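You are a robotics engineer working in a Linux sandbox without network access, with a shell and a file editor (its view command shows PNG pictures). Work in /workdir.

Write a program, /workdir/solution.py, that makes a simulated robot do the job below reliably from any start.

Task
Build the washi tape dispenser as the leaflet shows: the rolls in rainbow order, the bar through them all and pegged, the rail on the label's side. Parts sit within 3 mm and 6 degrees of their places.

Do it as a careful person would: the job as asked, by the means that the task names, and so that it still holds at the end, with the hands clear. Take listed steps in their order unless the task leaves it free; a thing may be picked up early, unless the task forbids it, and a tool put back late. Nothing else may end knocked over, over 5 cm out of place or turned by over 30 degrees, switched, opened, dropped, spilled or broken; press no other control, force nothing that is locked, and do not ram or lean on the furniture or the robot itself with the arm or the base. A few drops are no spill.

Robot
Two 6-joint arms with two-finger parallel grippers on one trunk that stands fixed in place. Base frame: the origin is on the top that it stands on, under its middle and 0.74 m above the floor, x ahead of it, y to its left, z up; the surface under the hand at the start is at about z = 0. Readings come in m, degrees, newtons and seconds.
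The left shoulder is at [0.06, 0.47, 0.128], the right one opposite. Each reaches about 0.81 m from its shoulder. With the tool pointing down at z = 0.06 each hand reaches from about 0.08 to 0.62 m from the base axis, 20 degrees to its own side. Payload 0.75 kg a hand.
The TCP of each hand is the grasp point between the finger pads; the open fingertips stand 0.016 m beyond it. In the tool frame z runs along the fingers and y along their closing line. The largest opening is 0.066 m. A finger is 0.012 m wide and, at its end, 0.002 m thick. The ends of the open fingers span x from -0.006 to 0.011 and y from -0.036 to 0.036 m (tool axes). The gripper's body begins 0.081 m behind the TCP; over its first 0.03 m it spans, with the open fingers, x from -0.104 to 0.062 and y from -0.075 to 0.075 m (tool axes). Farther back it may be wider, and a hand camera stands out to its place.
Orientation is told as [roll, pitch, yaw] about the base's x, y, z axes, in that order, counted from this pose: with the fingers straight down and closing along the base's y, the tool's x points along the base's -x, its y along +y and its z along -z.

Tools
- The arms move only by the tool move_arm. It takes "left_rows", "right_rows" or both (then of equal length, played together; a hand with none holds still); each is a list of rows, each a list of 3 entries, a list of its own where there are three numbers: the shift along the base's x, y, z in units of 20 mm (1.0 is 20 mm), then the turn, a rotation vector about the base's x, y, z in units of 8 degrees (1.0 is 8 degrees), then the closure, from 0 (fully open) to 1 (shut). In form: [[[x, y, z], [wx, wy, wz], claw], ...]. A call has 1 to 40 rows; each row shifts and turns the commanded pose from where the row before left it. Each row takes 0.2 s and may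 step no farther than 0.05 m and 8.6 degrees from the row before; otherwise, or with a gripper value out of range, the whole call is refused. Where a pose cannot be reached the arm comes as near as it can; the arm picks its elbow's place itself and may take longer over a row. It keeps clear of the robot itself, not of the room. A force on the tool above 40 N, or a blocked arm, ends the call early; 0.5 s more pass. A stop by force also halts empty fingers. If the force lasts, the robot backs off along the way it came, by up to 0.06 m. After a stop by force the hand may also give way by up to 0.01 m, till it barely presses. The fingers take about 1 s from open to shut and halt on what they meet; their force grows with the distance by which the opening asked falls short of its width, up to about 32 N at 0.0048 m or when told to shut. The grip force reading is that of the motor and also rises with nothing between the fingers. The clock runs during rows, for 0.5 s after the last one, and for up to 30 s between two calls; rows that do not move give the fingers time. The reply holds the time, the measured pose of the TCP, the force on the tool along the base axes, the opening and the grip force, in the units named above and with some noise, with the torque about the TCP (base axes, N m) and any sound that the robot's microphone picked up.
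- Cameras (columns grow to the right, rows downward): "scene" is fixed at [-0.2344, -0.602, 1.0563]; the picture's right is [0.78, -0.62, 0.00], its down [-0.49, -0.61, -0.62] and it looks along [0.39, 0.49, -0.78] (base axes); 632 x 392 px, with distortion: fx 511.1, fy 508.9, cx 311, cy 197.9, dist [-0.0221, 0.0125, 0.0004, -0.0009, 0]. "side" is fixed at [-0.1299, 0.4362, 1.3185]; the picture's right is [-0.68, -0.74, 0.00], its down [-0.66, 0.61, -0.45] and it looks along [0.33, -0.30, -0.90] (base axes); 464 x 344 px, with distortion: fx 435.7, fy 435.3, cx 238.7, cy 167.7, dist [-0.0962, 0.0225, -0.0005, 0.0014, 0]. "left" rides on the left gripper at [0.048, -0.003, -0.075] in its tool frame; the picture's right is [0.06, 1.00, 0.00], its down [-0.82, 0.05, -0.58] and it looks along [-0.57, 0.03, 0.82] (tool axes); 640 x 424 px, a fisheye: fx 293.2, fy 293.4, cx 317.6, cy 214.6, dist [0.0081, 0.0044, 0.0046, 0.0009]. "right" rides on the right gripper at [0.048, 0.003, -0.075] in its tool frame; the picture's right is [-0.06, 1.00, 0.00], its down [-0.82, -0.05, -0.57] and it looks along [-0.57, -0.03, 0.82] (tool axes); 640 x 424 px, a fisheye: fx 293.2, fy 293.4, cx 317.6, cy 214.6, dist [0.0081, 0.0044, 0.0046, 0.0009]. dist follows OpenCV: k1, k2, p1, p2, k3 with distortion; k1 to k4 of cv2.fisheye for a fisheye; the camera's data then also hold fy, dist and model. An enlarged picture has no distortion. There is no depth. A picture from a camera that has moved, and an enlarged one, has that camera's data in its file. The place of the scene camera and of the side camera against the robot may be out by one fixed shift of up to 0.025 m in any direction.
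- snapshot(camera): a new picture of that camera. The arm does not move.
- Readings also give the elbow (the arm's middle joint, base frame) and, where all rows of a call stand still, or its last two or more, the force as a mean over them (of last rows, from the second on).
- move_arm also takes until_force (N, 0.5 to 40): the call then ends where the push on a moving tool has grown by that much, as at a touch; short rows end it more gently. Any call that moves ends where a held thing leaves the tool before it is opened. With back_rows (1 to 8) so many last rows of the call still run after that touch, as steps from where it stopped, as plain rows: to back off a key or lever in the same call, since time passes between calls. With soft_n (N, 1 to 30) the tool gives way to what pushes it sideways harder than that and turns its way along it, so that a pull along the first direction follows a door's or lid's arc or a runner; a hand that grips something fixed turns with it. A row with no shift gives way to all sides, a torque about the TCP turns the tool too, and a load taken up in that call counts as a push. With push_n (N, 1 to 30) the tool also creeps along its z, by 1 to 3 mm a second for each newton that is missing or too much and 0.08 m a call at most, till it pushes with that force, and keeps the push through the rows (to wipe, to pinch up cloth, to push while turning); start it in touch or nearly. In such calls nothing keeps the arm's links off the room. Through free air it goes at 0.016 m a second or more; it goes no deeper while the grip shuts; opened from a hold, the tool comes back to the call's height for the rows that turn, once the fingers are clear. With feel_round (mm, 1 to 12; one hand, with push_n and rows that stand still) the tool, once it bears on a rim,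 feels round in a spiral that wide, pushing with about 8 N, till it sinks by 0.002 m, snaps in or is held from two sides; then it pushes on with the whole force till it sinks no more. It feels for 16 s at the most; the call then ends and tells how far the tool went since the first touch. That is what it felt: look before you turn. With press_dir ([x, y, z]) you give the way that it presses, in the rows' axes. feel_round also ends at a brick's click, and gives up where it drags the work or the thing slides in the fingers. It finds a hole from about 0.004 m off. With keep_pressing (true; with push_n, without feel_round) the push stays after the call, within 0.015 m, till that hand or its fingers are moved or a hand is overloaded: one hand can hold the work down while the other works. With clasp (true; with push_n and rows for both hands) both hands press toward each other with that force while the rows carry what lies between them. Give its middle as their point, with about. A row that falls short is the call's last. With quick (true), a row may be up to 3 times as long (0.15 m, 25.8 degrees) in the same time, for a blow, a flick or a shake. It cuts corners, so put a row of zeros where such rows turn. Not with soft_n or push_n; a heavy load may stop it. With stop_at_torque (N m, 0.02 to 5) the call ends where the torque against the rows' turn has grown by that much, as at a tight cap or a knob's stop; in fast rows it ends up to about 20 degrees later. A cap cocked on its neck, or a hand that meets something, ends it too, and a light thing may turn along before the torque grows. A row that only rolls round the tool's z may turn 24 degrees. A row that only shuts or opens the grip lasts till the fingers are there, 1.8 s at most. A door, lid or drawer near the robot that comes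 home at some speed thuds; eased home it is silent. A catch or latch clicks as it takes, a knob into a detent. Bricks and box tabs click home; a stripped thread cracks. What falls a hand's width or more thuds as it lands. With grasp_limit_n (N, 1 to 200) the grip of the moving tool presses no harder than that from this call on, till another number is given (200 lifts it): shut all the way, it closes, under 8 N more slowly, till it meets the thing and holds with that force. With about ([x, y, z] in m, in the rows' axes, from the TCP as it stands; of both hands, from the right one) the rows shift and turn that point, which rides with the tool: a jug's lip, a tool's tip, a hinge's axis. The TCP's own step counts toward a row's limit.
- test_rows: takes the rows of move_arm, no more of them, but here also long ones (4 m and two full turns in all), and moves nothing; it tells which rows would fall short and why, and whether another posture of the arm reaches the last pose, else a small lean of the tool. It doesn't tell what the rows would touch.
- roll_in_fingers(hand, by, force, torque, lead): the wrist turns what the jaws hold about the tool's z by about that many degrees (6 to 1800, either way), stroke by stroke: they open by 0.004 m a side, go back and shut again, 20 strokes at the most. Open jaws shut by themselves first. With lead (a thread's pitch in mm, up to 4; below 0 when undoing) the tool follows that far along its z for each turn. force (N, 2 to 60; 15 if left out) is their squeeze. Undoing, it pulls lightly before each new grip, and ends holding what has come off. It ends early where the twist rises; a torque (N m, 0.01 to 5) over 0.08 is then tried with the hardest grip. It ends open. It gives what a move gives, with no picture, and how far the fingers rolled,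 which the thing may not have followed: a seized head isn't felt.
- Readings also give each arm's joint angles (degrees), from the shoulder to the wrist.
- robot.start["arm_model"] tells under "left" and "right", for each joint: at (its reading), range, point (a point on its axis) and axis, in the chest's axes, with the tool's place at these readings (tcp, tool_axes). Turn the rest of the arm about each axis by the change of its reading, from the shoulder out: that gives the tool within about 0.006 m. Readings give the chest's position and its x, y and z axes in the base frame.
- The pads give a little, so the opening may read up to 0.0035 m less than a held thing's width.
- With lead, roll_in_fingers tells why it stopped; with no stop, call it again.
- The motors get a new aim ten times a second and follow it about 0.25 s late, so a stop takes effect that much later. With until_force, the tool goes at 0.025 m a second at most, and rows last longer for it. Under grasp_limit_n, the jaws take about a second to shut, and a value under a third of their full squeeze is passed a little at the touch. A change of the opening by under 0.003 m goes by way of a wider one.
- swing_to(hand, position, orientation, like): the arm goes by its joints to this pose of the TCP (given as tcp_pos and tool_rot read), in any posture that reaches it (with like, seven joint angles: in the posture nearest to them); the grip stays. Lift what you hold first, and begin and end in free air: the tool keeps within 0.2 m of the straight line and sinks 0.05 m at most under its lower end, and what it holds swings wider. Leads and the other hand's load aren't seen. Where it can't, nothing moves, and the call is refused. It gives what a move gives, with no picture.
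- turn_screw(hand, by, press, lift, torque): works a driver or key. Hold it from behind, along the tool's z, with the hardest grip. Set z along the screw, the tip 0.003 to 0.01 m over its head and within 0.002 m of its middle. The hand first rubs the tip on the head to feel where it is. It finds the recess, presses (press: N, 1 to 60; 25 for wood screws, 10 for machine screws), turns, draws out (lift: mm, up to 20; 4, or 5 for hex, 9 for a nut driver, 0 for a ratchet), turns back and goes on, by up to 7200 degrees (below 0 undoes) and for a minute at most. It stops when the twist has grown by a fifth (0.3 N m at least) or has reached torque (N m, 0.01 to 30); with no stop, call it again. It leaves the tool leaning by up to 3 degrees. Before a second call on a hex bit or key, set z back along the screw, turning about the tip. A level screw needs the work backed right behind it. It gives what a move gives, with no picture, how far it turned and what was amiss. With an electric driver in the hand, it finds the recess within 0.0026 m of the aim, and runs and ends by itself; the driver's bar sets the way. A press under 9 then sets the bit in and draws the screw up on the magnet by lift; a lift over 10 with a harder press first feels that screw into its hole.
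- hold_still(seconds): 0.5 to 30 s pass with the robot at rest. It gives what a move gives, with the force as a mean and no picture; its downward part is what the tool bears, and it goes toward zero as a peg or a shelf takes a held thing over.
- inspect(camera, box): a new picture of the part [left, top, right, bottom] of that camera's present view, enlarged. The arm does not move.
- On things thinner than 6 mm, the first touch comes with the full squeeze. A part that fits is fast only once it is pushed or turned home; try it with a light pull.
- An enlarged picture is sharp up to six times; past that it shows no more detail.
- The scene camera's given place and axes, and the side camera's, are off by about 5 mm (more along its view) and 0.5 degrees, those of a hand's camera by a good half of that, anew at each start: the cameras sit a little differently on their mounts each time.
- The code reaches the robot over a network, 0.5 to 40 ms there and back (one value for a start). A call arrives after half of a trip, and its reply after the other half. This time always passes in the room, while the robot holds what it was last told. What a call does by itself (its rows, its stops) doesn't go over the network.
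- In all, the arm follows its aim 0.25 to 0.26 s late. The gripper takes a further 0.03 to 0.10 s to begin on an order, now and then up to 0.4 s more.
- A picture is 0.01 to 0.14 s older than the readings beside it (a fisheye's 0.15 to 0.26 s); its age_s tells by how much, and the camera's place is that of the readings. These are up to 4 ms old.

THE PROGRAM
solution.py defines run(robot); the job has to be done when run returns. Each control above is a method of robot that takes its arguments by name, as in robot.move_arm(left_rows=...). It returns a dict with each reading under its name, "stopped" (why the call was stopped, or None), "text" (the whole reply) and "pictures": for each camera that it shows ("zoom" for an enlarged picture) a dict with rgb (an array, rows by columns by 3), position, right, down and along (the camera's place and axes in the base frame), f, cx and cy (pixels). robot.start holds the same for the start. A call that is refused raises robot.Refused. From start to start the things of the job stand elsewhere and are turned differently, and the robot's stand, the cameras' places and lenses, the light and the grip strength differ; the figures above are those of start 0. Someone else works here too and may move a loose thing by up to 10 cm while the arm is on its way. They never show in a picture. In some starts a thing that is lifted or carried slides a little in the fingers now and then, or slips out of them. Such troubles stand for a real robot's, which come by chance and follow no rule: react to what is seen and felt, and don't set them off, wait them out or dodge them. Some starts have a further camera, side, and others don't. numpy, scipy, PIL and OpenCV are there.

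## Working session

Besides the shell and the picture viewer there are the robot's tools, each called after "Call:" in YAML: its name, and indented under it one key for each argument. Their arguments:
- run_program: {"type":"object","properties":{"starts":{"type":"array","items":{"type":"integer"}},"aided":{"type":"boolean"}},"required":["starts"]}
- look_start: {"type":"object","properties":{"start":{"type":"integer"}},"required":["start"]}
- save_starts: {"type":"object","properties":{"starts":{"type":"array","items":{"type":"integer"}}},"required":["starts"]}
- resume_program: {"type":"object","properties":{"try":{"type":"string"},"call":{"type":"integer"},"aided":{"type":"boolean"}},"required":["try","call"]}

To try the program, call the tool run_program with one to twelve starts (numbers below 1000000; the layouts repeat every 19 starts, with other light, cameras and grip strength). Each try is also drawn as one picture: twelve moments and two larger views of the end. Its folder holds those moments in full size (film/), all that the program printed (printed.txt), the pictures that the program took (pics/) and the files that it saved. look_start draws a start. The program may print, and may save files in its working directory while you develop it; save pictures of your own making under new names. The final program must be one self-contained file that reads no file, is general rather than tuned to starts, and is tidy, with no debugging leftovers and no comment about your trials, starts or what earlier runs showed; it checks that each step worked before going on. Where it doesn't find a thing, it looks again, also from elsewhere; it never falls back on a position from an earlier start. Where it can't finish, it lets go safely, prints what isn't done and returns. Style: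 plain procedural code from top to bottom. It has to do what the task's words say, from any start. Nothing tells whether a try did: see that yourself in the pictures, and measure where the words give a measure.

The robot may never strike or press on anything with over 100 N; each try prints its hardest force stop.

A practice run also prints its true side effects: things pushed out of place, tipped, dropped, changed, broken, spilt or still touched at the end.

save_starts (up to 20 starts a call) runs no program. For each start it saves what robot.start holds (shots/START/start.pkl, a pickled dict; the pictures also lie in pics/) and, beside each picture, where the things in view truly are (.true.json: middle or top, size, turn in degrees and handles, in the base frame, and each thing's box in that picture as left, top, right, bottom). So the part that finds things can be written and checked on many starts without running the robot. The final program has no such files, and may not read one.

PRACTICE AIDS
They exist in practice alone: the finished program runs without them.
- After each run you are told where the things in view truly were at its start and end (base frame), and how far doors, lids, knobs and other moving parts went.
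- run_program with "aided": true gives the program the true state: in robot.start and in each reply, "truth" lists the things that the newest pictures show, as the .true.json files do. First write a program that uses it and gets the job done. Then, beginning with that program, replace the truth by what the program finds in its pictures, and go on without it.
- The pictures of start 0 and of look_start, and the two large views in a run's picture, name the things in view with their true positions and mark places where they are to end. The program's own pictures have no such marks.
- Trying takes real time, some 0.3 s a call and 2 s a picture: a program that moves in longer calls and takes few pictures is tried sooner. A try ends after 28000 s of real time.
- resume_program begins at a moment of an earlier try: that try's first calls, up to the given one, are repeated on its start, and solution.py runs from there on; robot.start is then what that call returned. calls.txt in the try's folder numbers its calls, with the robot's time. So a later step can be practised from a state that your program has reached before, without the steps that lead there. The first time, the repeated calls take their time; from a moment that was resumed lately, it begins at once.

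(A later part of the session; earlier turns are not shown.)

Call:
run_program:
  starts: [192,193,198,203,204,205,208,190,191,194,195,196]

```text
start 192: the program ran to its end; ended at 964 s after 730 calls; force stops 0; side effects: none; picture: runs/032_start192/film.png
truly, at the start (base frame, m): dispenser base middle [0.139, 0.013, 0.015], turned 105.0 degrees; dotted tape roll middle [0.227, 0.277, 0.029], turned 168.0 degrees; dotted tape roll middle [0.259, 0.424, 0.029], turned 168.0 degrees; dotted tape roll middle [0.205, 0.179, 0.029], turned 168.0 degrees; dotted tape roll middle [0.237, 0.326, 0.029], turned 168.0 degrees; dotted tape roll middle [0.216, 0.228, 0.029], turned 168.0 degrees; dotted tape roll middle [0.248, 0.375, 0.029], turned 168.0 degrees; end cheek middle [0.358, 0.368, 0.035], turned -81.0 degrees; lock peg middle [0.467, 0.084, 0.006], turned -78.0 degrees; end cheek middle [0.366, 0.314, 0.035], turned -81.0 degrees; lock peg middle [0.483, 0.111, 0.006], turned -16.0 degrees; spindle bar middle [0.339, -0.162, 0.018], turned -84.0 degrees; notched rail middle [0.391, -0.157, 0.016], turned -84.0 degrees; parts holder middle [0.37, 0.294, 0.011], turned -81.0 degrees; roll holder middle [0.231, 0.302, 0.007], turned -102.0 degrees; bar rest middle [0.365, -0.159, 0.007], turned -84.0 degrees
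truly, at the end (base frame, m): dispenser base middle [0.139, 0.013, 0.015], turned 105.0 degrees; dotted tape roll middle [0.151, -0.033, 0.033], turned 15.0 degrees; dotted tape roll middle [0.147, -0.014, 0.033], turned -164.0 degrees; dotted tape roll middle [0.141, 0.004, 0.033], turned -165.0 degrees; dotted tape roll middle [0.137, 0.023, 0.033], turned -165.0 degrees; dotted tape roll middle [0.132, 0.041, 0.033], turned -165.0 degrees; dotted tape roll middle [0.127, 0.06, 0.033], turned -165.0 degrees; end cheek middle [0.156, -0.05, 0.037], turned 105.0 degrees; lock peg middle [0.158, -0.064, 0.041], turned 117.0 degrees; end cheek middle [0.122, 0.077, 0.037], turned 105.0 degrees; lock peg middle [0.12, 0.091, 0.041], turned 164.0 degrees; spindle bar middle [0.139, 0.013, 0.038], turned -76.0 degrees; notched rail middle [0.161, 0.019, 0.063], turned -75.0 degrees; roll holder middle [0.232, 0.302, 0.007], turned -102.0 degrees; parts holder middle [0.369, 0.295, 0.011], turned -81.0 degrees; bar rest middle [0.365, -0.159, 0.007], turned -84.0 degrees
The dispenser is built.

start 193: the program ran to its end; ended at 888 s after 687 calls; force stops 0; side effects: none; picture: runs/032_start193/film.png
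truly, at the start (base frame, m): dispenser base middle [0.195, -0.084, 0.015], turned -152.0 degrees; dotted tape roll middle [0.245, 0.141, 0.029], turned 176.0 degrees; dotted tape roll middle [0.256, 0.291, 0.029], turned 176.0 degrees; dotted tape roll middle [0.237, 0.041, 0.029], turned 176.0 degrees; dotted tape roll middle [0.248, 0.191, 0.029], turned 176.0 degrees; dotted tape roll middle [0.241, 0.091, 0.029], turned 176.0 degrees; dotted tape roll middle [0.252, 0.241, 0.029], turned 176.0 degrees; end cheek middle [0.388, 0.256, 0.035], turned -84.0 degrees; lock peg middle [0.464, -0.025, 0.006], turned -118.0 degrees; end cheek middle [0.394, 0.201, 0.035], turned -84.0 degrees; lock peg middle [0.376, -0.11, 0.006], turned -7.0 degrees; spindle bar middle [0.344, -0.365, 0.018], turned -70.0 degrees; notched rail middle [0.393, -0.348, 0.016], turned -70.0 degrees; parts holder middle [0.396, 0.181, 0.011], turned -84.0 degrees; roll holder middle [0.245, 0.166, 0.007], turned -94.0 degrees; bar rest middle [0.369, -0.356, 0.007], turned -70.0 degrees
truly, at the end (base frame, m): dispenser base middle [0.194, -0.083, 0.015], turned -153.0 degrees; dotted tape roll middle [0.237, -0.062, 0.033], turned -63.0 degrees; dotted tape roll middle [0.221, -0.071, 0.033], turned 117.0 degrees; dotted tape roll middle [0.203, -0.078, 0.033], turned -63.0 degrees; dotted tape roll middle [0.187, -0.088, 0.033], turned 117.0 degrees; dotted tape roll middle [0.17, -0.097, 0.033], turned 117.0 degrees; dotted tape roll middle [0.152, -0.106, 0.033], turned 117.0 degrees; end cheek middle [0.136, -0.114, 0.037], turned -153.0 degrees; lock peg middle [0.267, -0.048, 0.041], turned -143.0 degrees; end cheek middle [0.253, -0.053, 0.037], turned -153.0 degrees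; lock peg middle [0.126, -0.121, 0.041], turned 39.0 degrees; spindle bar middle [0.196, -0.084, 0.038], turned 27.0 degrees; notched rail middle [0.185, -0.064, 0.063], turned -152.0 degrees; bar rest middle [0.368, -0.357, 0.007], turned -71.0 degrees; roll holder middle [0.246, 0.166, 0.007], turned -94.0 degrees; parts holder middle [0.395, 0.182, 0.011], turned -84.0 degrees
The dispenser is built.

start 198: the program ran to its end; ended at 989 s after 773 calls; force stops 0; side effects: none; picture: runs/032_start198/film.png
truly, at the start (base frame, m): dispenser base middle [0.144, -0.093, 0.015], turned -179.0 degrees; dotted tape roll middle [0.113, 0.101, 0.029], turned 171.0 degrees; dotted tape roll middle [0.137, 0.249, 0.029], turned 171.0 degrees; dotted tape roll middle [0.097, 0.002, 0.029], turned 171.0 degrees; dotted tape roll middle [0.121, 0.15, 0.029], turned 171.0 degrees; dotted tape roll middle [0.105, 0.051, 0.029], turned 171.0 degrees; dotted tape roll middle [0.129, 0.199, 0.029], turned 171.0 degrees; end cheek middle [0.418, 0.162, 0.035], turned -101.0 degrees; lock peg middle [0.288, 0.416, 0.006], turned -88.0 degrees; end cheek middle [0.408, 0.108, 0.035], turned -101.0 degrees; lock peg middle [0.199, 0.273, 0.006], turned 47.0 degrees; spindle bar middle [0.298, -0.152, 0.018], turned -118.0 degrees; notched rail middle [0.343, -0.176, 0.016], turned -118.0 degrees; bar rest middle [0.32, -0.164, 0.007], turned -118.0 degrees; parts holder middle [0.404, 0.089, 0.011], turned -101.0 degrees; roll holder middle [0.116, 0.125, 0.007], turned -99.0 degrees
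truly, at the end (base frame, m): dispenser base middle [0.141, -0.125, 0.015], turned -177.0 degrees; dotted tape roll middle [0.189, -0.124, 0.033], turned 93.0 degrees; dotted tape roll middle [0.17, -0.125, 0.033], turned 93.0 degrees; dotted tape roll middle [0.15, -0.125, 0.033], turned 93.0 degrees; dotted tape roll middle [0.132, -0.127, 0.033], turned 93.0 degrees; dotted tape roll middle [0.112, -0.128, 0.033], turned 93.0 degrees; dotted tape roll middle [0.093, -0.127, 0.033], turned -87.0 degrees; end cheek middle [0.075, -0.128, 0.037], turned -177.0 degrees; lock peg middle [0.22, -0.121, 0.041], turned 106.0 degrees; end cheek middle [0.207, -0.122, 0.037], turned -177.0 degrees; lock peg middle [0.061, -0.13, 0.041], turned -166.0 degrees; spindle bar middle [0.141, -0.126, 0.038], turned 3.0 degrees; notched rail middle [0.141, -0.102, 0.063], turned 3.0 degrees; bar rest middle [0.32, -0.165, 0.007], turned -118.0 degrees; roll holder middle [0.117, 0.127, 0.007], turned -99.0 degrees
stopped in row 7 (left hand): the held thing left the tool
The dispenser is built.

start 203: the program ran to its end; ended at 1086 s after 809 calls; force stops 0; side effects: none; picture: runs/032_start203/film.png
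truly, at the start (base frame, m): dispenser base middle [0.208, -0.013, 0.015], turned 169.0 degrees; dotted tape roll middle [0.162, 0.201, 0.029], turned -163.0 degrees; dotted tape roll middle [0.118, 0.344, 0.029], turned -163.0 degrees; dotted tape roll middle [0.191, 0.105, 0.029], turned -163.0 degrees; dotted tape roll middle [0.148, 0.249, 0.029], turned -163.0 degrees; dotted tape roll middle [0.177, 0.153, 0.029], turned -163.0 degrees; dotted tape roll middle [0.133, 0.297, 0.029], turned -163.0 degrees; end cheek middle [0.372, 0.296, 0.035], turned -117.0 degrees; lock peg middle [0.317, 0.008, 0.006], turned 64.0 degrees; end cheek middle [0.347, 0.247, 0.035], turned -117.0 degrees; lock peg middle [0.225, -0.111, 0.006], turned 26.0 degrees; spindle bar middle [0.099, -0.301, 0.018], turned -55.0 degrees; notched rail middle [0.142, -0.271, 0.016], turned -55.0 degrees; leaflet middle [0.561, 0.018, 0.133], turned -81.0 degrees; parts holder middle [0.338, 0.229, 0.011], turned -117.0 degrees; roll holder middle [0.154, 0.225, 0.007], turned -73.0 degrees
truly, at the end (base frame, m): dispenser base middle [0.184, 0.011, 0.015], turned 162.0 degrees; dotted tape roll middle [0.23, -0.002, 0.033], turned 72.0 degrees; dotted tape roll middle [0.212, 0.003, 0.033], turned 72.0 degrees; dotted tape roll middle [0.193, 0.01, 0.033], turned 73.0 degrees; dotted tape roll middle [0.175, 0.015, 0.033], turned -108.0 degrees; dotted tape roll middle [0.157, 0.021, 0.033], turned -107.0 degrees; dotted tape roll middle [0.138, 0.026, 0.033], turned -109.0 degrees; end cheek middle [0.247, -0.008, 0.037], turned 163.0 degrees; lock peg middle [0.261, -0.012, 0.041], turned 159.0 degrees; end cheek middle [0.121, 0.031, 0.037], turned 163.0 degrees; lock peg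 middle [0.109, 0.034, 0.041], turned 176.0 degrees; spindle bar middle [0.185, 0.011, 0.038], turned 163.0 degrees; notched rail middle [0.191, 0.034, 0.063], turned 163.0 degrees; bar rest middle [0.121, -0.286, 0.007], turned -55.0 degrees; parts holder middle [0.339, 0.232, 0.011], turned -117.0 degrees; roll holder middle [0.155, 0.225, 0.007], turned -73.0 degrees
The dispenser is built.

start 204: the program ran to its end; ended at 1210 s after 902 calls; force stops 0; side effects: none; picture: runs/032_start204/film.png
truly, at the start (base frame, m): dispenser base middle [0.391, -0.175, 0.015], turned 85.0 degrees; dotted tape roll middle [0.153, 0.174, 0.029], turned 165.0 degrees; dotted tape roll middle [0.19, 0.32, 0.029], turned 165.0 degrees; dotted tape roll middle [0.127, 0.078, 0.029], turned 165.0 degrees; dotted tape roll middle [0.165, 0.223, 0.029], turned 165.0 degrees; dotted tape roll middle [0.14, 0.126, 0.029], turned 165.0 degrees; dotted tape roll middle [0.178, 0.271, 0.029], turned 165.0 degrees; end cheek middle [0.35, 0.252, 0.035], turned -60.0 degrees; lock peg middle [0.493, 0.276, 0.006], turned 177.0 degrees; end cheek middle [0.378, 0.205, 0.035], turned -60.0 degrees; lock peg middle [0.284, 0.504, 0.006], turned 62.0 degrees; spindle bar middle [0.15, -0.164, 0.018], turned -91.0 degrees; notched rail middle [0.202, -0.164, 0.016], turned -91.0 degrees; bar rest middle [0.176, -0.164, 0.007], turned -91.0 degrees; parts holder middle [0.388, 0.187, 0.011], turned -60.0 degrees; roll holder middle [0.158, 0.199, 0.007], turned -105.0 degrees
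truly, at the end (base frame, m): dispenser base middle [0.394, -0.171, 0.015], turned 86.0 degrees; dotted tape roll middle [0.392, -0.219, 0.033], turned -4.0 degrees; dotted tape roll middle [0.391, -0.2, 0.033], turned 176.0 degrees; dotted tape roll middle [0.395, -0.181, 0.033], turned 176.0 degrees; dotted tape roll middle [0.396, -0.161, 0.033], turned 176.0 degrees; dotted tape roll middle [0.396, -0.142, 0.033], turned 176.0 degrees; dotted tape roll middle [0.397, -0.123, 0.033], turned -4.0 degrees; end cheek middle [0.399, -0.105, 0.037], turned 86.0 degrees; lock peg middle [0.388, -0.25, 0.041], turned -84.0 degrees; end cheek middle [0.39, -0.237, 0.037], turned 86.0 degrees; lock peg middle [0.401, -0.093, 0.041], turned -124.0 degrees; spindle bar middle [0.394, -0.172, 0.038], turned -95.0 degrees; notched rail middle [0.417, -0.172, 0.063], turned -94.0 degrees; roll holder middle [0.16, 0.198, 0.007], turned -105.0 degrees; parts holder middle [0.387, 0.189, 0.011], turned -60.0 degrees; bar rest middle [0.176, -0.164, 0.007], turned -91.0 degrees
the second cheek is not where it was
the second peg is not where it was
The dispenser is built.

start 205: the program ran to its end; ended at 1082 s after 853 calls; force stops 0; side effects: none; picture: runs/032_start205/film.png
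truly, at the start (base frame, m): dispenser base middle [0.341, -0.254, 0.015], turned -119.0 degrees; dotted tape roll middle [0.241, 0.1, 0.029], turned -172.0 degrees; dotted tape roll middle [0.221, 0.249, 0.029], turned -172.0 degrees; dotted tape roll middle [0.254, 0.001, 0.029], turned -172.0 degrees; dotted tape roll middle [0.234, 0.15, 0.029], turned -172.0 degrees; dotted tape roll middle [0.248, 0.05, 0.029], turned -172.0 degrees; dotted tape roll middle [0.227, 0.199, 0.029], turned -172.0 degrees; end cheek middle [0.411, 0.182, 0.035], turned -76.0 degrees; lock peg middle [0.113, 0.1, 0.006], turned 112.0 degrees; end cheek middle [0.424, 0.128, 0.035], turned -76.0 degrees; lock peg middle [0.346, 0.219, 0.006], turned -4.0 degrees; spindle bar middle [0.057, -0.286, 0.018], turned -114.0 degrees; notched rail middle [0.105, -0.307, 0.016], turned -114.0 degrees; roll holder middle [0.236, 0.125, 0.007], turned -82.0 degrees; parts holder middle [0.429, 0.109, 0.011], turned -76.0 degrees; leaflet middle [0.587, -0.24, 0.133], turned -91.0 degrees
truly, at the end (base frame, m): dispenser base middle [0.372, -0.221, 0.015], turned -118.0 degrees; dotted tape roll middle [0.394, -0.178, 0.033], turned 152.0 degrees; dotted tape roll middle [0.385, -0.195, 0.033], turned 152.0 degrees; dotted tape roll middle [0.377, -0.214, 0.033], turned 152.0 degrees; dotted tape roll middle [0.367, -0.23, 0.033], turned 152.0 degrees; dotted tape roll middle [0.357, -0.247, 0.033], turned 152.0 degrees; dotted tape roll middle [0.348, -0.264, 0.033], turned -28.0 degrees; end cheek middle [0.404, -0.163, 0.037], turned -118.0 degrees; lock peg middle [0.333, -0.291, 0.041], turned -104.0 degrees; end cheek middle [0.34, -0.28, 0.037], turned -118.0 degrees; lock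 peg middle [0.409, -0.152, 0.041], turned 77.0 degrees; spindle bar middle [0.371, -0.222, 0.038], turned 61.0 degrees; notched rail middle [0.353, -0.209, 0.069], turned 61.0 degrees; bar rest middle [0.081, -0.297, 0.007], turned -114.0 degrees; roll holder middle [0.237, 0.124, 0.007], turned -82.0 degrees; leaflet middle [0.587, -0.24, 0.133], turned -91.0 degrees
the base is not where it was
The dispenser is built.

start 208: the program ran to its end; ended at 1178 s after 891 calls; force stops 0; side effects: none; picture: runs/032_start208/film.png
truly, at the start (base frame, m): dispenser base middle [0.322, -0.129, 0.015], turned -90.0 degrees; dotted tape roll middle [0.257, 0.12, 0.029], turned 177.0 degrees; dotted tape roll middle [0.265, 0.269, 0.029], turned 177.0 degrees; dotted tape roll middle [0.251, 0.02, 0.029], turned 177.0 degrees; dotted tape roll middle [0.26, 0.169, 0.029], turned 177.0 degrees; dotted tape roll middle [0.254, 0.07, 0.029], turned 177.0 degrees; dotted tape roll middle [0.262, 0.219, 0.029], turned 177.0 degrees; end cheek middle [0.382, 0.213, 0.035], turned -95.0 degrees; lock peg middle [0.378, 0.0, 0.006], turned 21.0 degrees; end cheek middle [0.378, 0.159, 0.035], turned -95.0 degrees; lock peg middle [0.139, 0.088, 0.006], turned 16.0 degrees; spindle bar middle [0.118, -0.247, 0.018], turned -98.0 degrees; notched rail middle [0.17, -0.254, 0.016], turned -98.0 degrees; parts holder middle [0.376, 0.139, 0.011], turned -95.0 degrees; roll holder middle [0.257, 0.145, 0.007], turned -93.0 degrees; leaflet middle [0.622, -0.037, 0.133], turned -102.0 degrees
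truly, at the end (base frame, m): dispenser base middle [0.327, -0.15, 0.015], turned -91.0 degrees; dotted tape roll middle [0.328, -0.102, 0.033], turned 179.0 degrees; dotted tape roll middle [0.328, -0.121, 0.033], turned 0.0 degrees; dotted tape roll middle [0.328, -0.14, 0.033], turned 179.0 degrees; dotted tape roll middle [0.327, -0.16, 0.033], turned -1.0 degrees; dotted tape roll middle [0.327, -0.18, 0.033], turned 179.0 degrees; dotted tape roll middle [0.327, -0.199, 0.033], turned -1.0 degrees; end cheek middle [0.326, -0.216, 0.037], turned -91.0 degrees; lock peg middle [0.329, -0.071, 0.041], turned 100.0 degrees; end cheek middle [0.328, -0.084, 0.037], turned -91.0 degrees; lock peg middle [0.324, -0.229, 0.041], turned 97.0 degrees; spindle bar middle [0.327, -0.15, 0.038], turned -92.0 degrees; notched rail middle [0.304, -0.149, 0.063], turned -91.0 degrees; bar rest middle [0.144, -0.251, 0.007], turned -98.0 degrees; roll holder middle [0.257, 0.145, 0.007], turned -93.0 degrees; parts holder middle [0.375, 0.142, 0.011], turned -95.0 degrees
the blue roll is not where it was
the blue roll is not where it was
the blue roll is not where it was
the base is not where it was
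The dispenser is built.

start 190: the program ran to its end; ended at 1162 s after 869 calls; force stops 0; side effects: none; picture: runs/032_start190/film.png
truly, at the start (base frame, m): dispenser base middle [0.404, -0.126, 0.015], turned 51.0 degrees; dotted tape roll middle [0.163, 0.112, 0.029], turned 154.0 degrees; dotted tape roll middle [0.228, 0.248, 0.029], turned 154.0 degrees; dotted tape roll middle [0.119, 0.022, 0.029], turned 154.0 degrees; dotted tape roll middle [0.184, 0.157, 0.029], turned 154.0 degrees; dotted tape roll middle [0.141, 0.067, 0.029], turned 154.0 degrees; dotted tape roll middle [0.206, 0.203, 0.029], turned 154.0 degrees; end cheek middle [0.386, 0.324, 0.035], turned -87.0 degrees; lock peg middle [0.612, 0.285, 0.006], turned -123.0 degrees; end cheek middle [0.389, 0.269, 0.035], turned -87.0 degrees; lock peg middle [0.4, 0.477, 0.006], turned -46.0 degrees; spindle bar middle [0.128, -0.146, 0.018], turned -94.0 degrees; notched rail middle [0.179, -0.149, 0.016], turned -94.0 degrees; parts holder middle [0.39, 0.249, 0.011], turned -87.0 degrees; bar rest middle [0.153, -0.148, 0.007], turned -94.0 degrees; roll holder middle [0.173, 0.135, 0.007], turned -116.0 degrees
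truly, at the end (base frame, m): dispenser base middle [0.402, -0.083, 0.015], turned 61.0 degrees; dotted tape roll middle [0.378, -0.125, 0.033], turned -29.0 degrees; dotted tape roll middle [0.388, -0.108, 0.033], turned 151.0 degrees; dotted tape roll middle [0.397, -0.091, 0.033], turned 151.0 degrees; dotted tape roll middle [0.406, -0.074, 0.033], turned 151.0 degrees; dotted tape roll middle [0.415, -0.057, 0.033], turned -29.0 degrees; dotted tape roll middle [0.425, -0.041, 0.033], turned -29.0 degrees; end cheek middle [0.37, -0.141, 0.037], turned 61.0 degrees; lock peg middle [0.363, -0.152, 0.041], turned -108.0 degrees; end cheek middle [0.434, -0.025, 0.037], turned 61.0 degrees; lock peg middle [0.441, -0.013, 0.041], turned -93.0 degrees; spindle bar middle [0.402, -0.083, 0.038], turned -119.0 degrees; notched rail middle [0.422, -0.093, 0.063], turned -119.0 degrees; parts holder middle [0.39, 0.249, 0.011], turned -87.0 degrees; bar rest middle [0.153, -0.148, 0.007], turned -94.0 degrees; roll holder middle [0.174, 0.135, 0.007], turned -116.0 degrees
The dispenser is built.

start 191: the program ran to its end; ended at 956 s after 739 calls; force stops 0; side effects: none; picture: runs/032_start191/film.png
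truly, at the start (base frame, m): dispenser base middle [0.303, -0.011, 0.015], turned 89.0 degrees; dotted tape roll middle [0.139, 0.17, 0.029], turned -170.0 degrees; dotted tape roll middle [0.112, 0.318, 0.029], turned -170.0 degrees; dotted tape roll middle [0.156, 0.072, 0.029], turned -170.0 degrees; dotted tape roll middle [0.13, 0.219, 0.029], turned -170.0 degrees; dotted tape roll middle [0.148, 0.121, 0.029], turned -170.0 degrees; dotted tape roll middle [0.121, 0.269, 0.029], turned -170.0 degrees; end cheek middle [0.451, 0.187, 0.035], turned -86.0 degrees; lock peg middle [0.378, -0.046, 0.006], turned 62.0 degrees; end cheek middle [0.454, 0.132, 0.035], turned -86.0 degrees; lock peg middle [0.354, -0.09, 0.006], turned 158.0 degrees; spindle bar middle [0.158, -0.192, 0.018], turned -105.0 degrees; notched rail middle [0.208, -0.205, 0.016], turned -105.0 degrees; parts holder middle [0.456, 0.112, 0.011], turned -86.0 degrees; bar rest middle [0.183, -0.199, 0.007], turned -105.0 degrees; roll holder middle [0.133, 0.195, 0.007], turned -80.0 degrees
truly, at the end (base frame, m): dispenser base middle [0.303, -0.011, 0.015], turned 89.0 degrees; dotted tape roll middle [0.303, -0.059, 0.033], turned 179.0 degrees; dotted tape roll middle [0.302, -0.039, 0.033], turned -1.0 degrees; dotted tape roll middle [0.302, -0.021, 0.033], turned -1.0 degrees; dotted tape roll middle [0.304, -0.001, 0.033], turned -1.0 degrees; dotted tape roll middle [0.305, 0.018, 0.033], turned 179.0 degrees; dotted tape roll middle [0.304, 0.036, 0.033], turned -1.0 degrees; end cheek middle [0.305, 0.055, 0.037], turned 89.0 degrees; lock peg middle [0.302, -0.091, 0.041], turned 113.0 degrees; end cheek middle [0.302, -0.077, 0.037], turned 89.0 degrees; lock peg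 middle [0.306, 0.067, 0.041], turned 98.0 degrees; spindle bar middle [0.304, -0.012, 0.038], turned -91.0 degrees; notched rail middle [0.326, -0.011, 0.063], turned -91.0 degrees; bar rest middle [0.183, -0.199, 0.007], turned -105.0 degrees; roll holder middle [0.135, 0.195, 0.007], turned -80.0 degrees
The dispenser is built.

start 194: the program ran to its end; ended at 1113 s after 882 calls; force stops 0; side effects: none; picture: runs/032_start194/film.png
truly, at the start (base frame, m): dispenser base middle [0.313, -0.224, 0.015], turned -164.0 degrees; dotted tape roll middle [0.178, 0.131, 0.029], turned -166.0 degrees; dotted tape roll middle [0.142, 0.277, 0.029], turned -166.0 degrees; dotted tape roll middle [0.203, 0.034, 0.029], turned -166.0 degrees; dotted tape roll middle [0.166, 0.18, 0.029], turned -166.0 degrees; dotted tape roll middle [0.19, 0.083, 0.029], turned -166.0 degrees; dotted tape roll middle [0.154, 0.228, 0.029], turned -166.0 degrees; end cheek middle [0.291, 0.043, 0.035], turned -86.0 degrees; lock peg middle [0.133, 0.013, 0.006], turned -31.0 degrees; end cheek middle [0.295, -0.012, 0.035], turned -86.0 degrees; lock peg middle [0.152, -0.105, 0.006], turned 71.0 degrees; spindle bar middle [0.213, -0.453, 0.018], turned -58.0 degrees; notched rail middle [0.257, -0.426, 0.016], turned -58.0 degrees; bar rest middle [0.235, -0.439, 0.007], turned -58.0 degrees; leaflet middle [0.587, -0.157, 0.133], turned -85.0 degrees; parts holder middle [0.296, -0.031, 0.011], turned -86.0 degrees
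truly, at the end (base frame, m): dispenser base middle [0.313, -0.224, 0.015], turned -164.0 degrees; dotted tape roll middle [0.359, -0.21, 0.033], turned -74.0 degrees; dotted tape roll middle [0.341, -0.217, 0.033], turned -74.0 degrees; dotted tape roll middle [0.323, -0.222, 0.033], turned 106.0 degrees; dotted tape roll middle [0.304, -0.228, 0.033], turned 106.0 degrees; dotted tape roll middle [0.285, -0.232, 0.033], turned 104.0 degrees; dotted tape roll middle [0.267, -0.238, 0.033], turned 106.0 degrees; end cheek middle [0.376, -0.206, 0.037], turned -164.0 degrees; lock peg middle [0.236, -0.248, 0.041], turned -153.0 degrees; end cheek middle [0.249, -0.243, 0.037], turned -164.0 degrees; lock peg middle [0.388, -0.202, 0.041], turned -42.0 degrees; spindle bar middle [0.312, -0.225, 0.038], turned -163.0 degrees; notched rail middle [0.307, -0.203, 0.063], turned -164.0 degrees; bar rest middle [0.235, -0.439, 0.007], turned -59.0 degrees; roll holder middle [0.172, 0.156, 0.007], turned -76.0 degrees
the first peg has shifted too far in the fingers
The dispenser is built.

start 195: the program ran to its end; ended at 1046 s after 832 calls; force stops 0; side effects: none; picture: runs/032_start195/film.png
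truly, at the start (base frame, m): dispenser base middle [0.226, 0.024, 0.015], turned -160.0 degrees; dotted tape roll middle [0.189, 0.239, 0.029], turned -179.0 degrees; dotted tape roll middle [0.185, 0.388, 0.029], turned -179.0 degrees; dotted tape roll middle [0.191, 0.139, 0.029], turned -179.0 degrees; dotted tape roll middle [0.188, 0.289, 0.029], turned -179.0 degrees; dotted tape roll middle [0.19, 0.189, 0.029], turned -179.0 degrees; dotted tape roll middle [0.186, 0.339, 0.029], turned -179.0 degrees; end cheek middle [0.391, 0.241, 0.035], turned -81.0 degrees; lock peg middle [0.344, -0.065, 0.006], turned -73.0 degrees; end cheek middle [0.4, 0.187, 0.035], turned -81.0 degrees; lock peg middle [0.287, 0.423, 0.006], turned 41.0 degrees; spindle bar middle [0.106, -0.198, 0.018], turned -116.0 degrees; notched rail middle [0.153, -0.221, 0.016], turned -116.0 degrees; parts holder middle [0.403, 0.167, 0.011], turned -81.0 degrees; bar rest middle [0.13, -0.209, 0.007], turned -116.0 degrees; leaflet middle [0.593, 0.096, 0.133], turned -96.0 degrees
truly, at the end (base frame, m): dispenser base middle [0.224, 0.046, 0.015], turned -150.0 degrees; dotted tape roll middle [0.266, 0.068, 0.033], turned 120.0 degrees; dotted tape roll middle [0.25, 0.059, 0.033], turned 120.0 degrees; dotted tape roll middle [0.233, 0.05, 0.033], turned 120.0 degrees; dotted tape roll middle [0.216, 0.04, 0.033], turned 120.0 degrees; dotted tape roll middle [0.199, 0.031, 0.033], turned -61.0 degrees; dotted tape roll middle [0.182, 0.023, 0.033], turned -62.0 degrees; end cheek middle [0.166, 0.013, 0.037], turned -150.0 degrees; lock peg middle [0.292, 0.083, 0.041], turned -24.0 degrees; end cheek middle [0.281, 0.078, 0.037], turned -150.0 degrees; lock peg middle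 [0.154, 0.006, 0.041], turned -139.0 degrees; spindle bar middle [0.223, 0.045, 0.038], turned -151.0 degrees; notched rail middle [0.213, 0.066, 0.063], turned 29.0 degrees; roll holder middle [0.187, 0.264, 0.007], turned -88.0 degrees; bar rest middle [0.13, -0.209, 0.007], turned -116.0 degrees; parts holder middle [0.403, 0.168, 0.011], turned -81.0 degrees
the first peg is not where it was
The dispenser is built.

start 196: the program ran to its end; ended at 1172 s after 863 calls; force stops 0; side effects: none; picture: runs/032_start196/film.png
truly, at the start (base frame, m): dispenser base middle [0.434, -0.052, 0.015], turned -93.0 degrees; dotted tape roll middle [0.234, 0.216, 0.029], turned 176.0 degrees; dotted tape roll middle [0.243, 0.366, 0.029], turned 176.0 degrees; dotted tape roll middle [0.227, 0.116, 0.029], turned 176.0 degrees; dotted tape roll middle [0.237, 0.266, 0.029], turned 176.0 degrees; dotted tape roll middle [0.23, 0.166, 0.029], turned 176.0 degrees; dotted tape roll middle [0.24, 0.316, 0.029], turned 176.0 degrees; end cheek middle [0.399, 0.25, 0.035], turned -83.0 degrees; lock peg middle [0.255, -0.133, 0.006], turned 40.0 degrees; end cheek middle [0.405, 0.195, 0.035], turned -83.0 degrees; lock peg middle [0.161, 0.193, 0.006], turned -39.0 degrees; spindle bar middle [0.226, -0.318, 0.018], turned -114.0 degrees; notched rail middle [0.273, -0.339, 0.016], turned -114.0 degrees; parts holder middle [0.408, 0.175, 0.011], turned -83.0 degrees; roll holder middle [0.234, 0.241, 0.007], turned -94.0 degrees; bar rest middle [0.249, -0.329, 0.007], turned -114.0 degrees
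truly, at the end (base frame, m): dispenser base middle [0.433, -0.051, 0.015], turned -92.0 degrees; dotted tape roll middle [0.436, -0.003, 0.033], turned 178.0 degrees; dotted tape roll middle [0.433, -0.023, 0.033], turned -2.0 degrees; dotted tape roll middle [0.435, -0.041, 0.033], turned 178.0 degrees; dotted tape roll middle [0.432, -0.06, 0.033], turned -2.0 degrees; dotted tape roll middle [0.434, -0.08, 0.033], turned -1.0 degrees; dotted tape roll middle [0.433, -0.099, 0.033], turned -2.0 degrees; end cheek middle [0.432, -0.117, 0.037], turned -91.0 degrees; lock peg middle [0.433, -0.13, 0.041], turned 100.0 degrees; end cheek middle [0.435, 0.015, 0.037], turned -92.0 degrees; lock peg middle [0.435, 0.028, 0.041], turned -95.0 degrees; spindle bar middle [0.434, -0.051, 0.038], turned 89.0 degrees; notched rail middle [0.411, -0.051, 0.063], turned 89.0 degrees; bar rest middle [0.249, -0.329, 0.007], turned -114.0 degrees; roll holder middle [0.235, 0.241, 0.007], turned -94.0 degrees; parts holder middle [0.408, 0.176, 0.011], turned -83.0 degrees
The dispenser is built.
```

View /workdir/runs/032_start205/film.png

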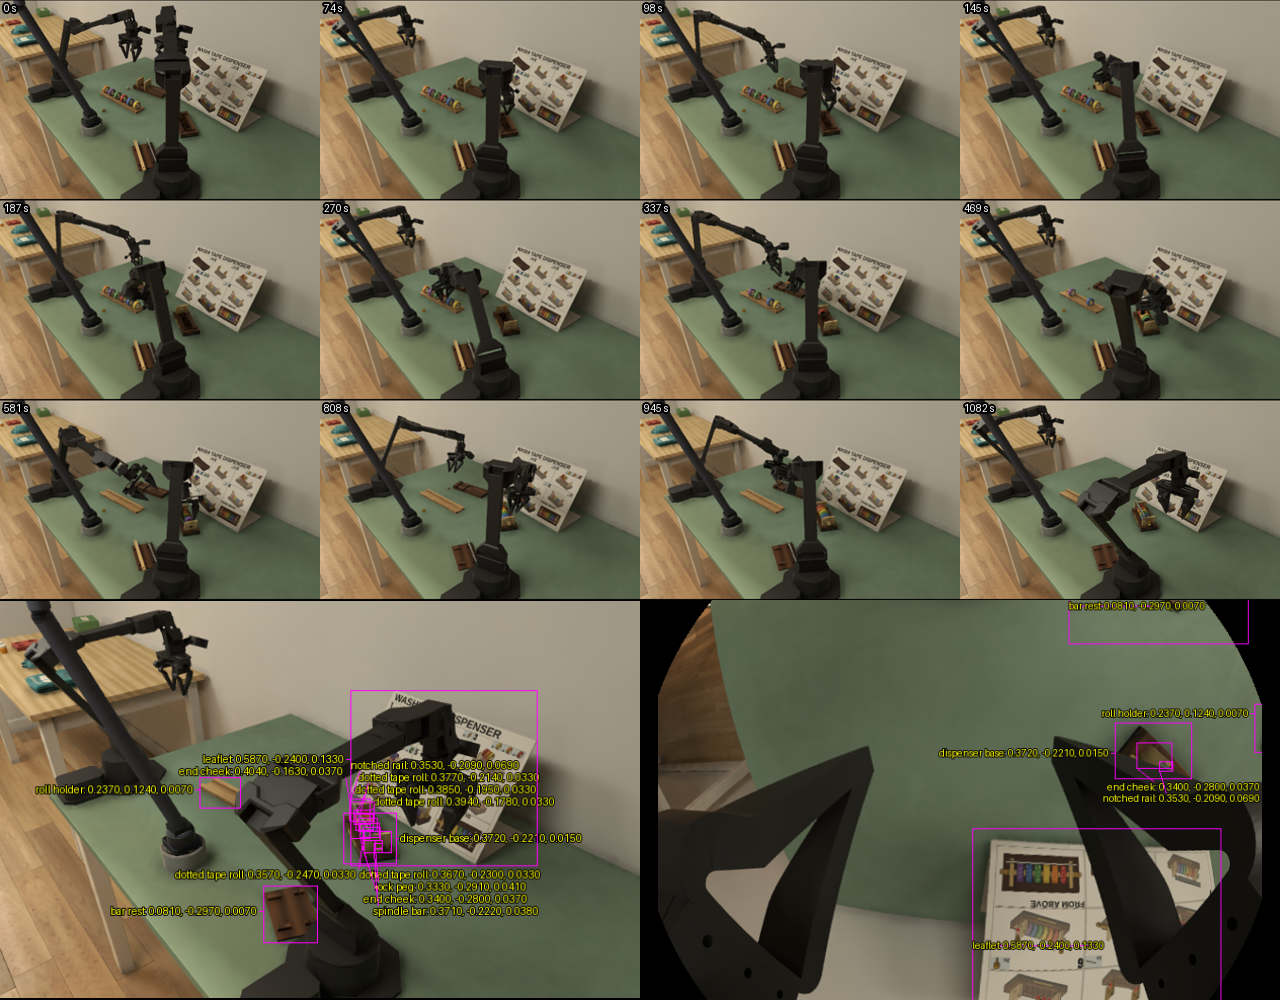

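```bash
cd /workdir; ls runs/032_start205 runs/032_start205/film; ls runs/032_start205/pics | tail -30; tail -110 runs/032_start205/calls.txt | cut -c1-140
```

```text
runs/032_start205:
calls.txt
film
film.png
pics
printed.txt
solution.py

runs/032_start205/film:
00_0s.png
01_74s.png
02_98s.png
03_145s.png
04_187s.png
05_270s.png
06_337s.png
07_469s.png
08_581s.png
09_808s.png
10_945s.png
11_1082s.png
865_zoom.json
865_zoom.png
869_zoom.json
869_zoom.png
870_zoom.json
870_zoom.png
873_zoom.json
873_zoom.png
874_zoom.json
874_zoom.png
878_zoom.json
878_zoom.png
879_zoom.json
879_zoom.png
882_zoom.json
882_zoom.png
883_zoom.json
883_zoom.png
887_zoom.json
887_zoom.png
888_zoom.json
888_zoom.png
891_zoom.json
891_zoom.png
894_zoom.json
894_zoom.png
897_zoom.json
897_zoom.png
900_zoom.json
900_zoom.png
744 950.2 s move_arm
745 951.4 s move_arm
746 952.5 s move_arm
747 954.4 s move_arm
748 955.4 s hold_still
749 955.4 s inspect
750 959.9 s move_arm
751 962.6 s move_arm
752 969.4 s move_arm
753 970.4 s hold_still
754 970.4 s inspect
755 970.4 s inspect
756 971.7 s move_arm
757 972.7 s move_arm
758 973.6 s move_arm
759 975.3 s move_arm
760 976.3 s hold_still
761 976.3 s inspect
762 976.3 s inspect
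763 977.5 s move_arm
764 978.5 s hold_still
765 978.5 s inspect
766 978.5 s inspect
767 979.7 s hold_still
768 979.7 s inspect
769 979.7 s inspect
770 980.9 s move_arm
771 981.9 s hold_still
772 981.9 s inspect
773 981.9 s inspect
774 983.3 s move_arm
775 984.3 s hold_still
776 984.3 s inspect
777 984.3 s inspect
778 985.4 s move_arm
779 986.4 s hold_still
780 986.5 s inspect
781 986.5 s inspect
782 987.8 s move_arm
783 989.7 s move_arm
784 990.7 s hold_still
785 990.7 s inspect
786 990.7 s inspect
787 994.9 s move_arm
788 995.9 s hold_still
789 995.9 s inspect
790 998.4 s move_arm
791 999.4 s hold_still
792 999.4 s inspect
793 1003.3 s move_arm
794 1004.3 s hold_still
795 1004.3 s inspect
796 1007.5 s move_arm
797 1008.5 s hold_still
798 1008.5 s inspect
799 1015.4 s move_arm
800 1017.5 s move_arm
801 1018.5 s hold_still
802 1018.5 s inspect
803 1020.1 s move_arm
804 1021.1 s hold_still
805 1021.1 s inspect
806 1022.5 s move_arm
807 1023.6 s move_arm
808 1025.5 s move_arm
809 1026.5 s hold_still
810 1026.5 s inspect
811 1034.1 s move_arm
812 1039.3 s move_arm
813 1040.3 s hold_still
814 1040.3 s inspect
815 1040.3 s inspect
816 1041.9 s move_arm
817 1043.4 s move_arm
818 1044.4 s hold_still
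819 1044.4 s inspect
820 1044.4 s inspect
821 1045.6 s move_arm
822 1046.7 s hold_still
823 1046.7 s inspect
824 1046.7 s inspect
825 1048.5 s move_arm
826 1049.5 s hold_still
827 1049.5 s inspect
828 1049.5 s inspect
829 1050.9 s move_arm
830 1051.9 s hold_still
831 1051.9 s inspect
832 1051.9 s inspect
833 1053.4 s move_arm
834 1055.3 s move_arm
835 1056.3 s hold_still
836 1056.3 s inspect
837 1056.4 s inspect
838 1059.2 s move_arm
839 1060.3 s hold_still
840 1060.3 s inspect
841 1062.9 s move_arm
842 1063.9 s hold_still
843 1063.9 s inspect
844 1066.6 s move_arm
845 1067.6 s hold_still
846 1067.6 s inspect
847 1070.9 s move_arm
848 1071.9 s hold_still
849 1071.9 s inspect
850 1078.1 s move_arm
851 1078.8 s swing_to
852 1081.7 s move_arm
853 1082.5 s swing_to
```

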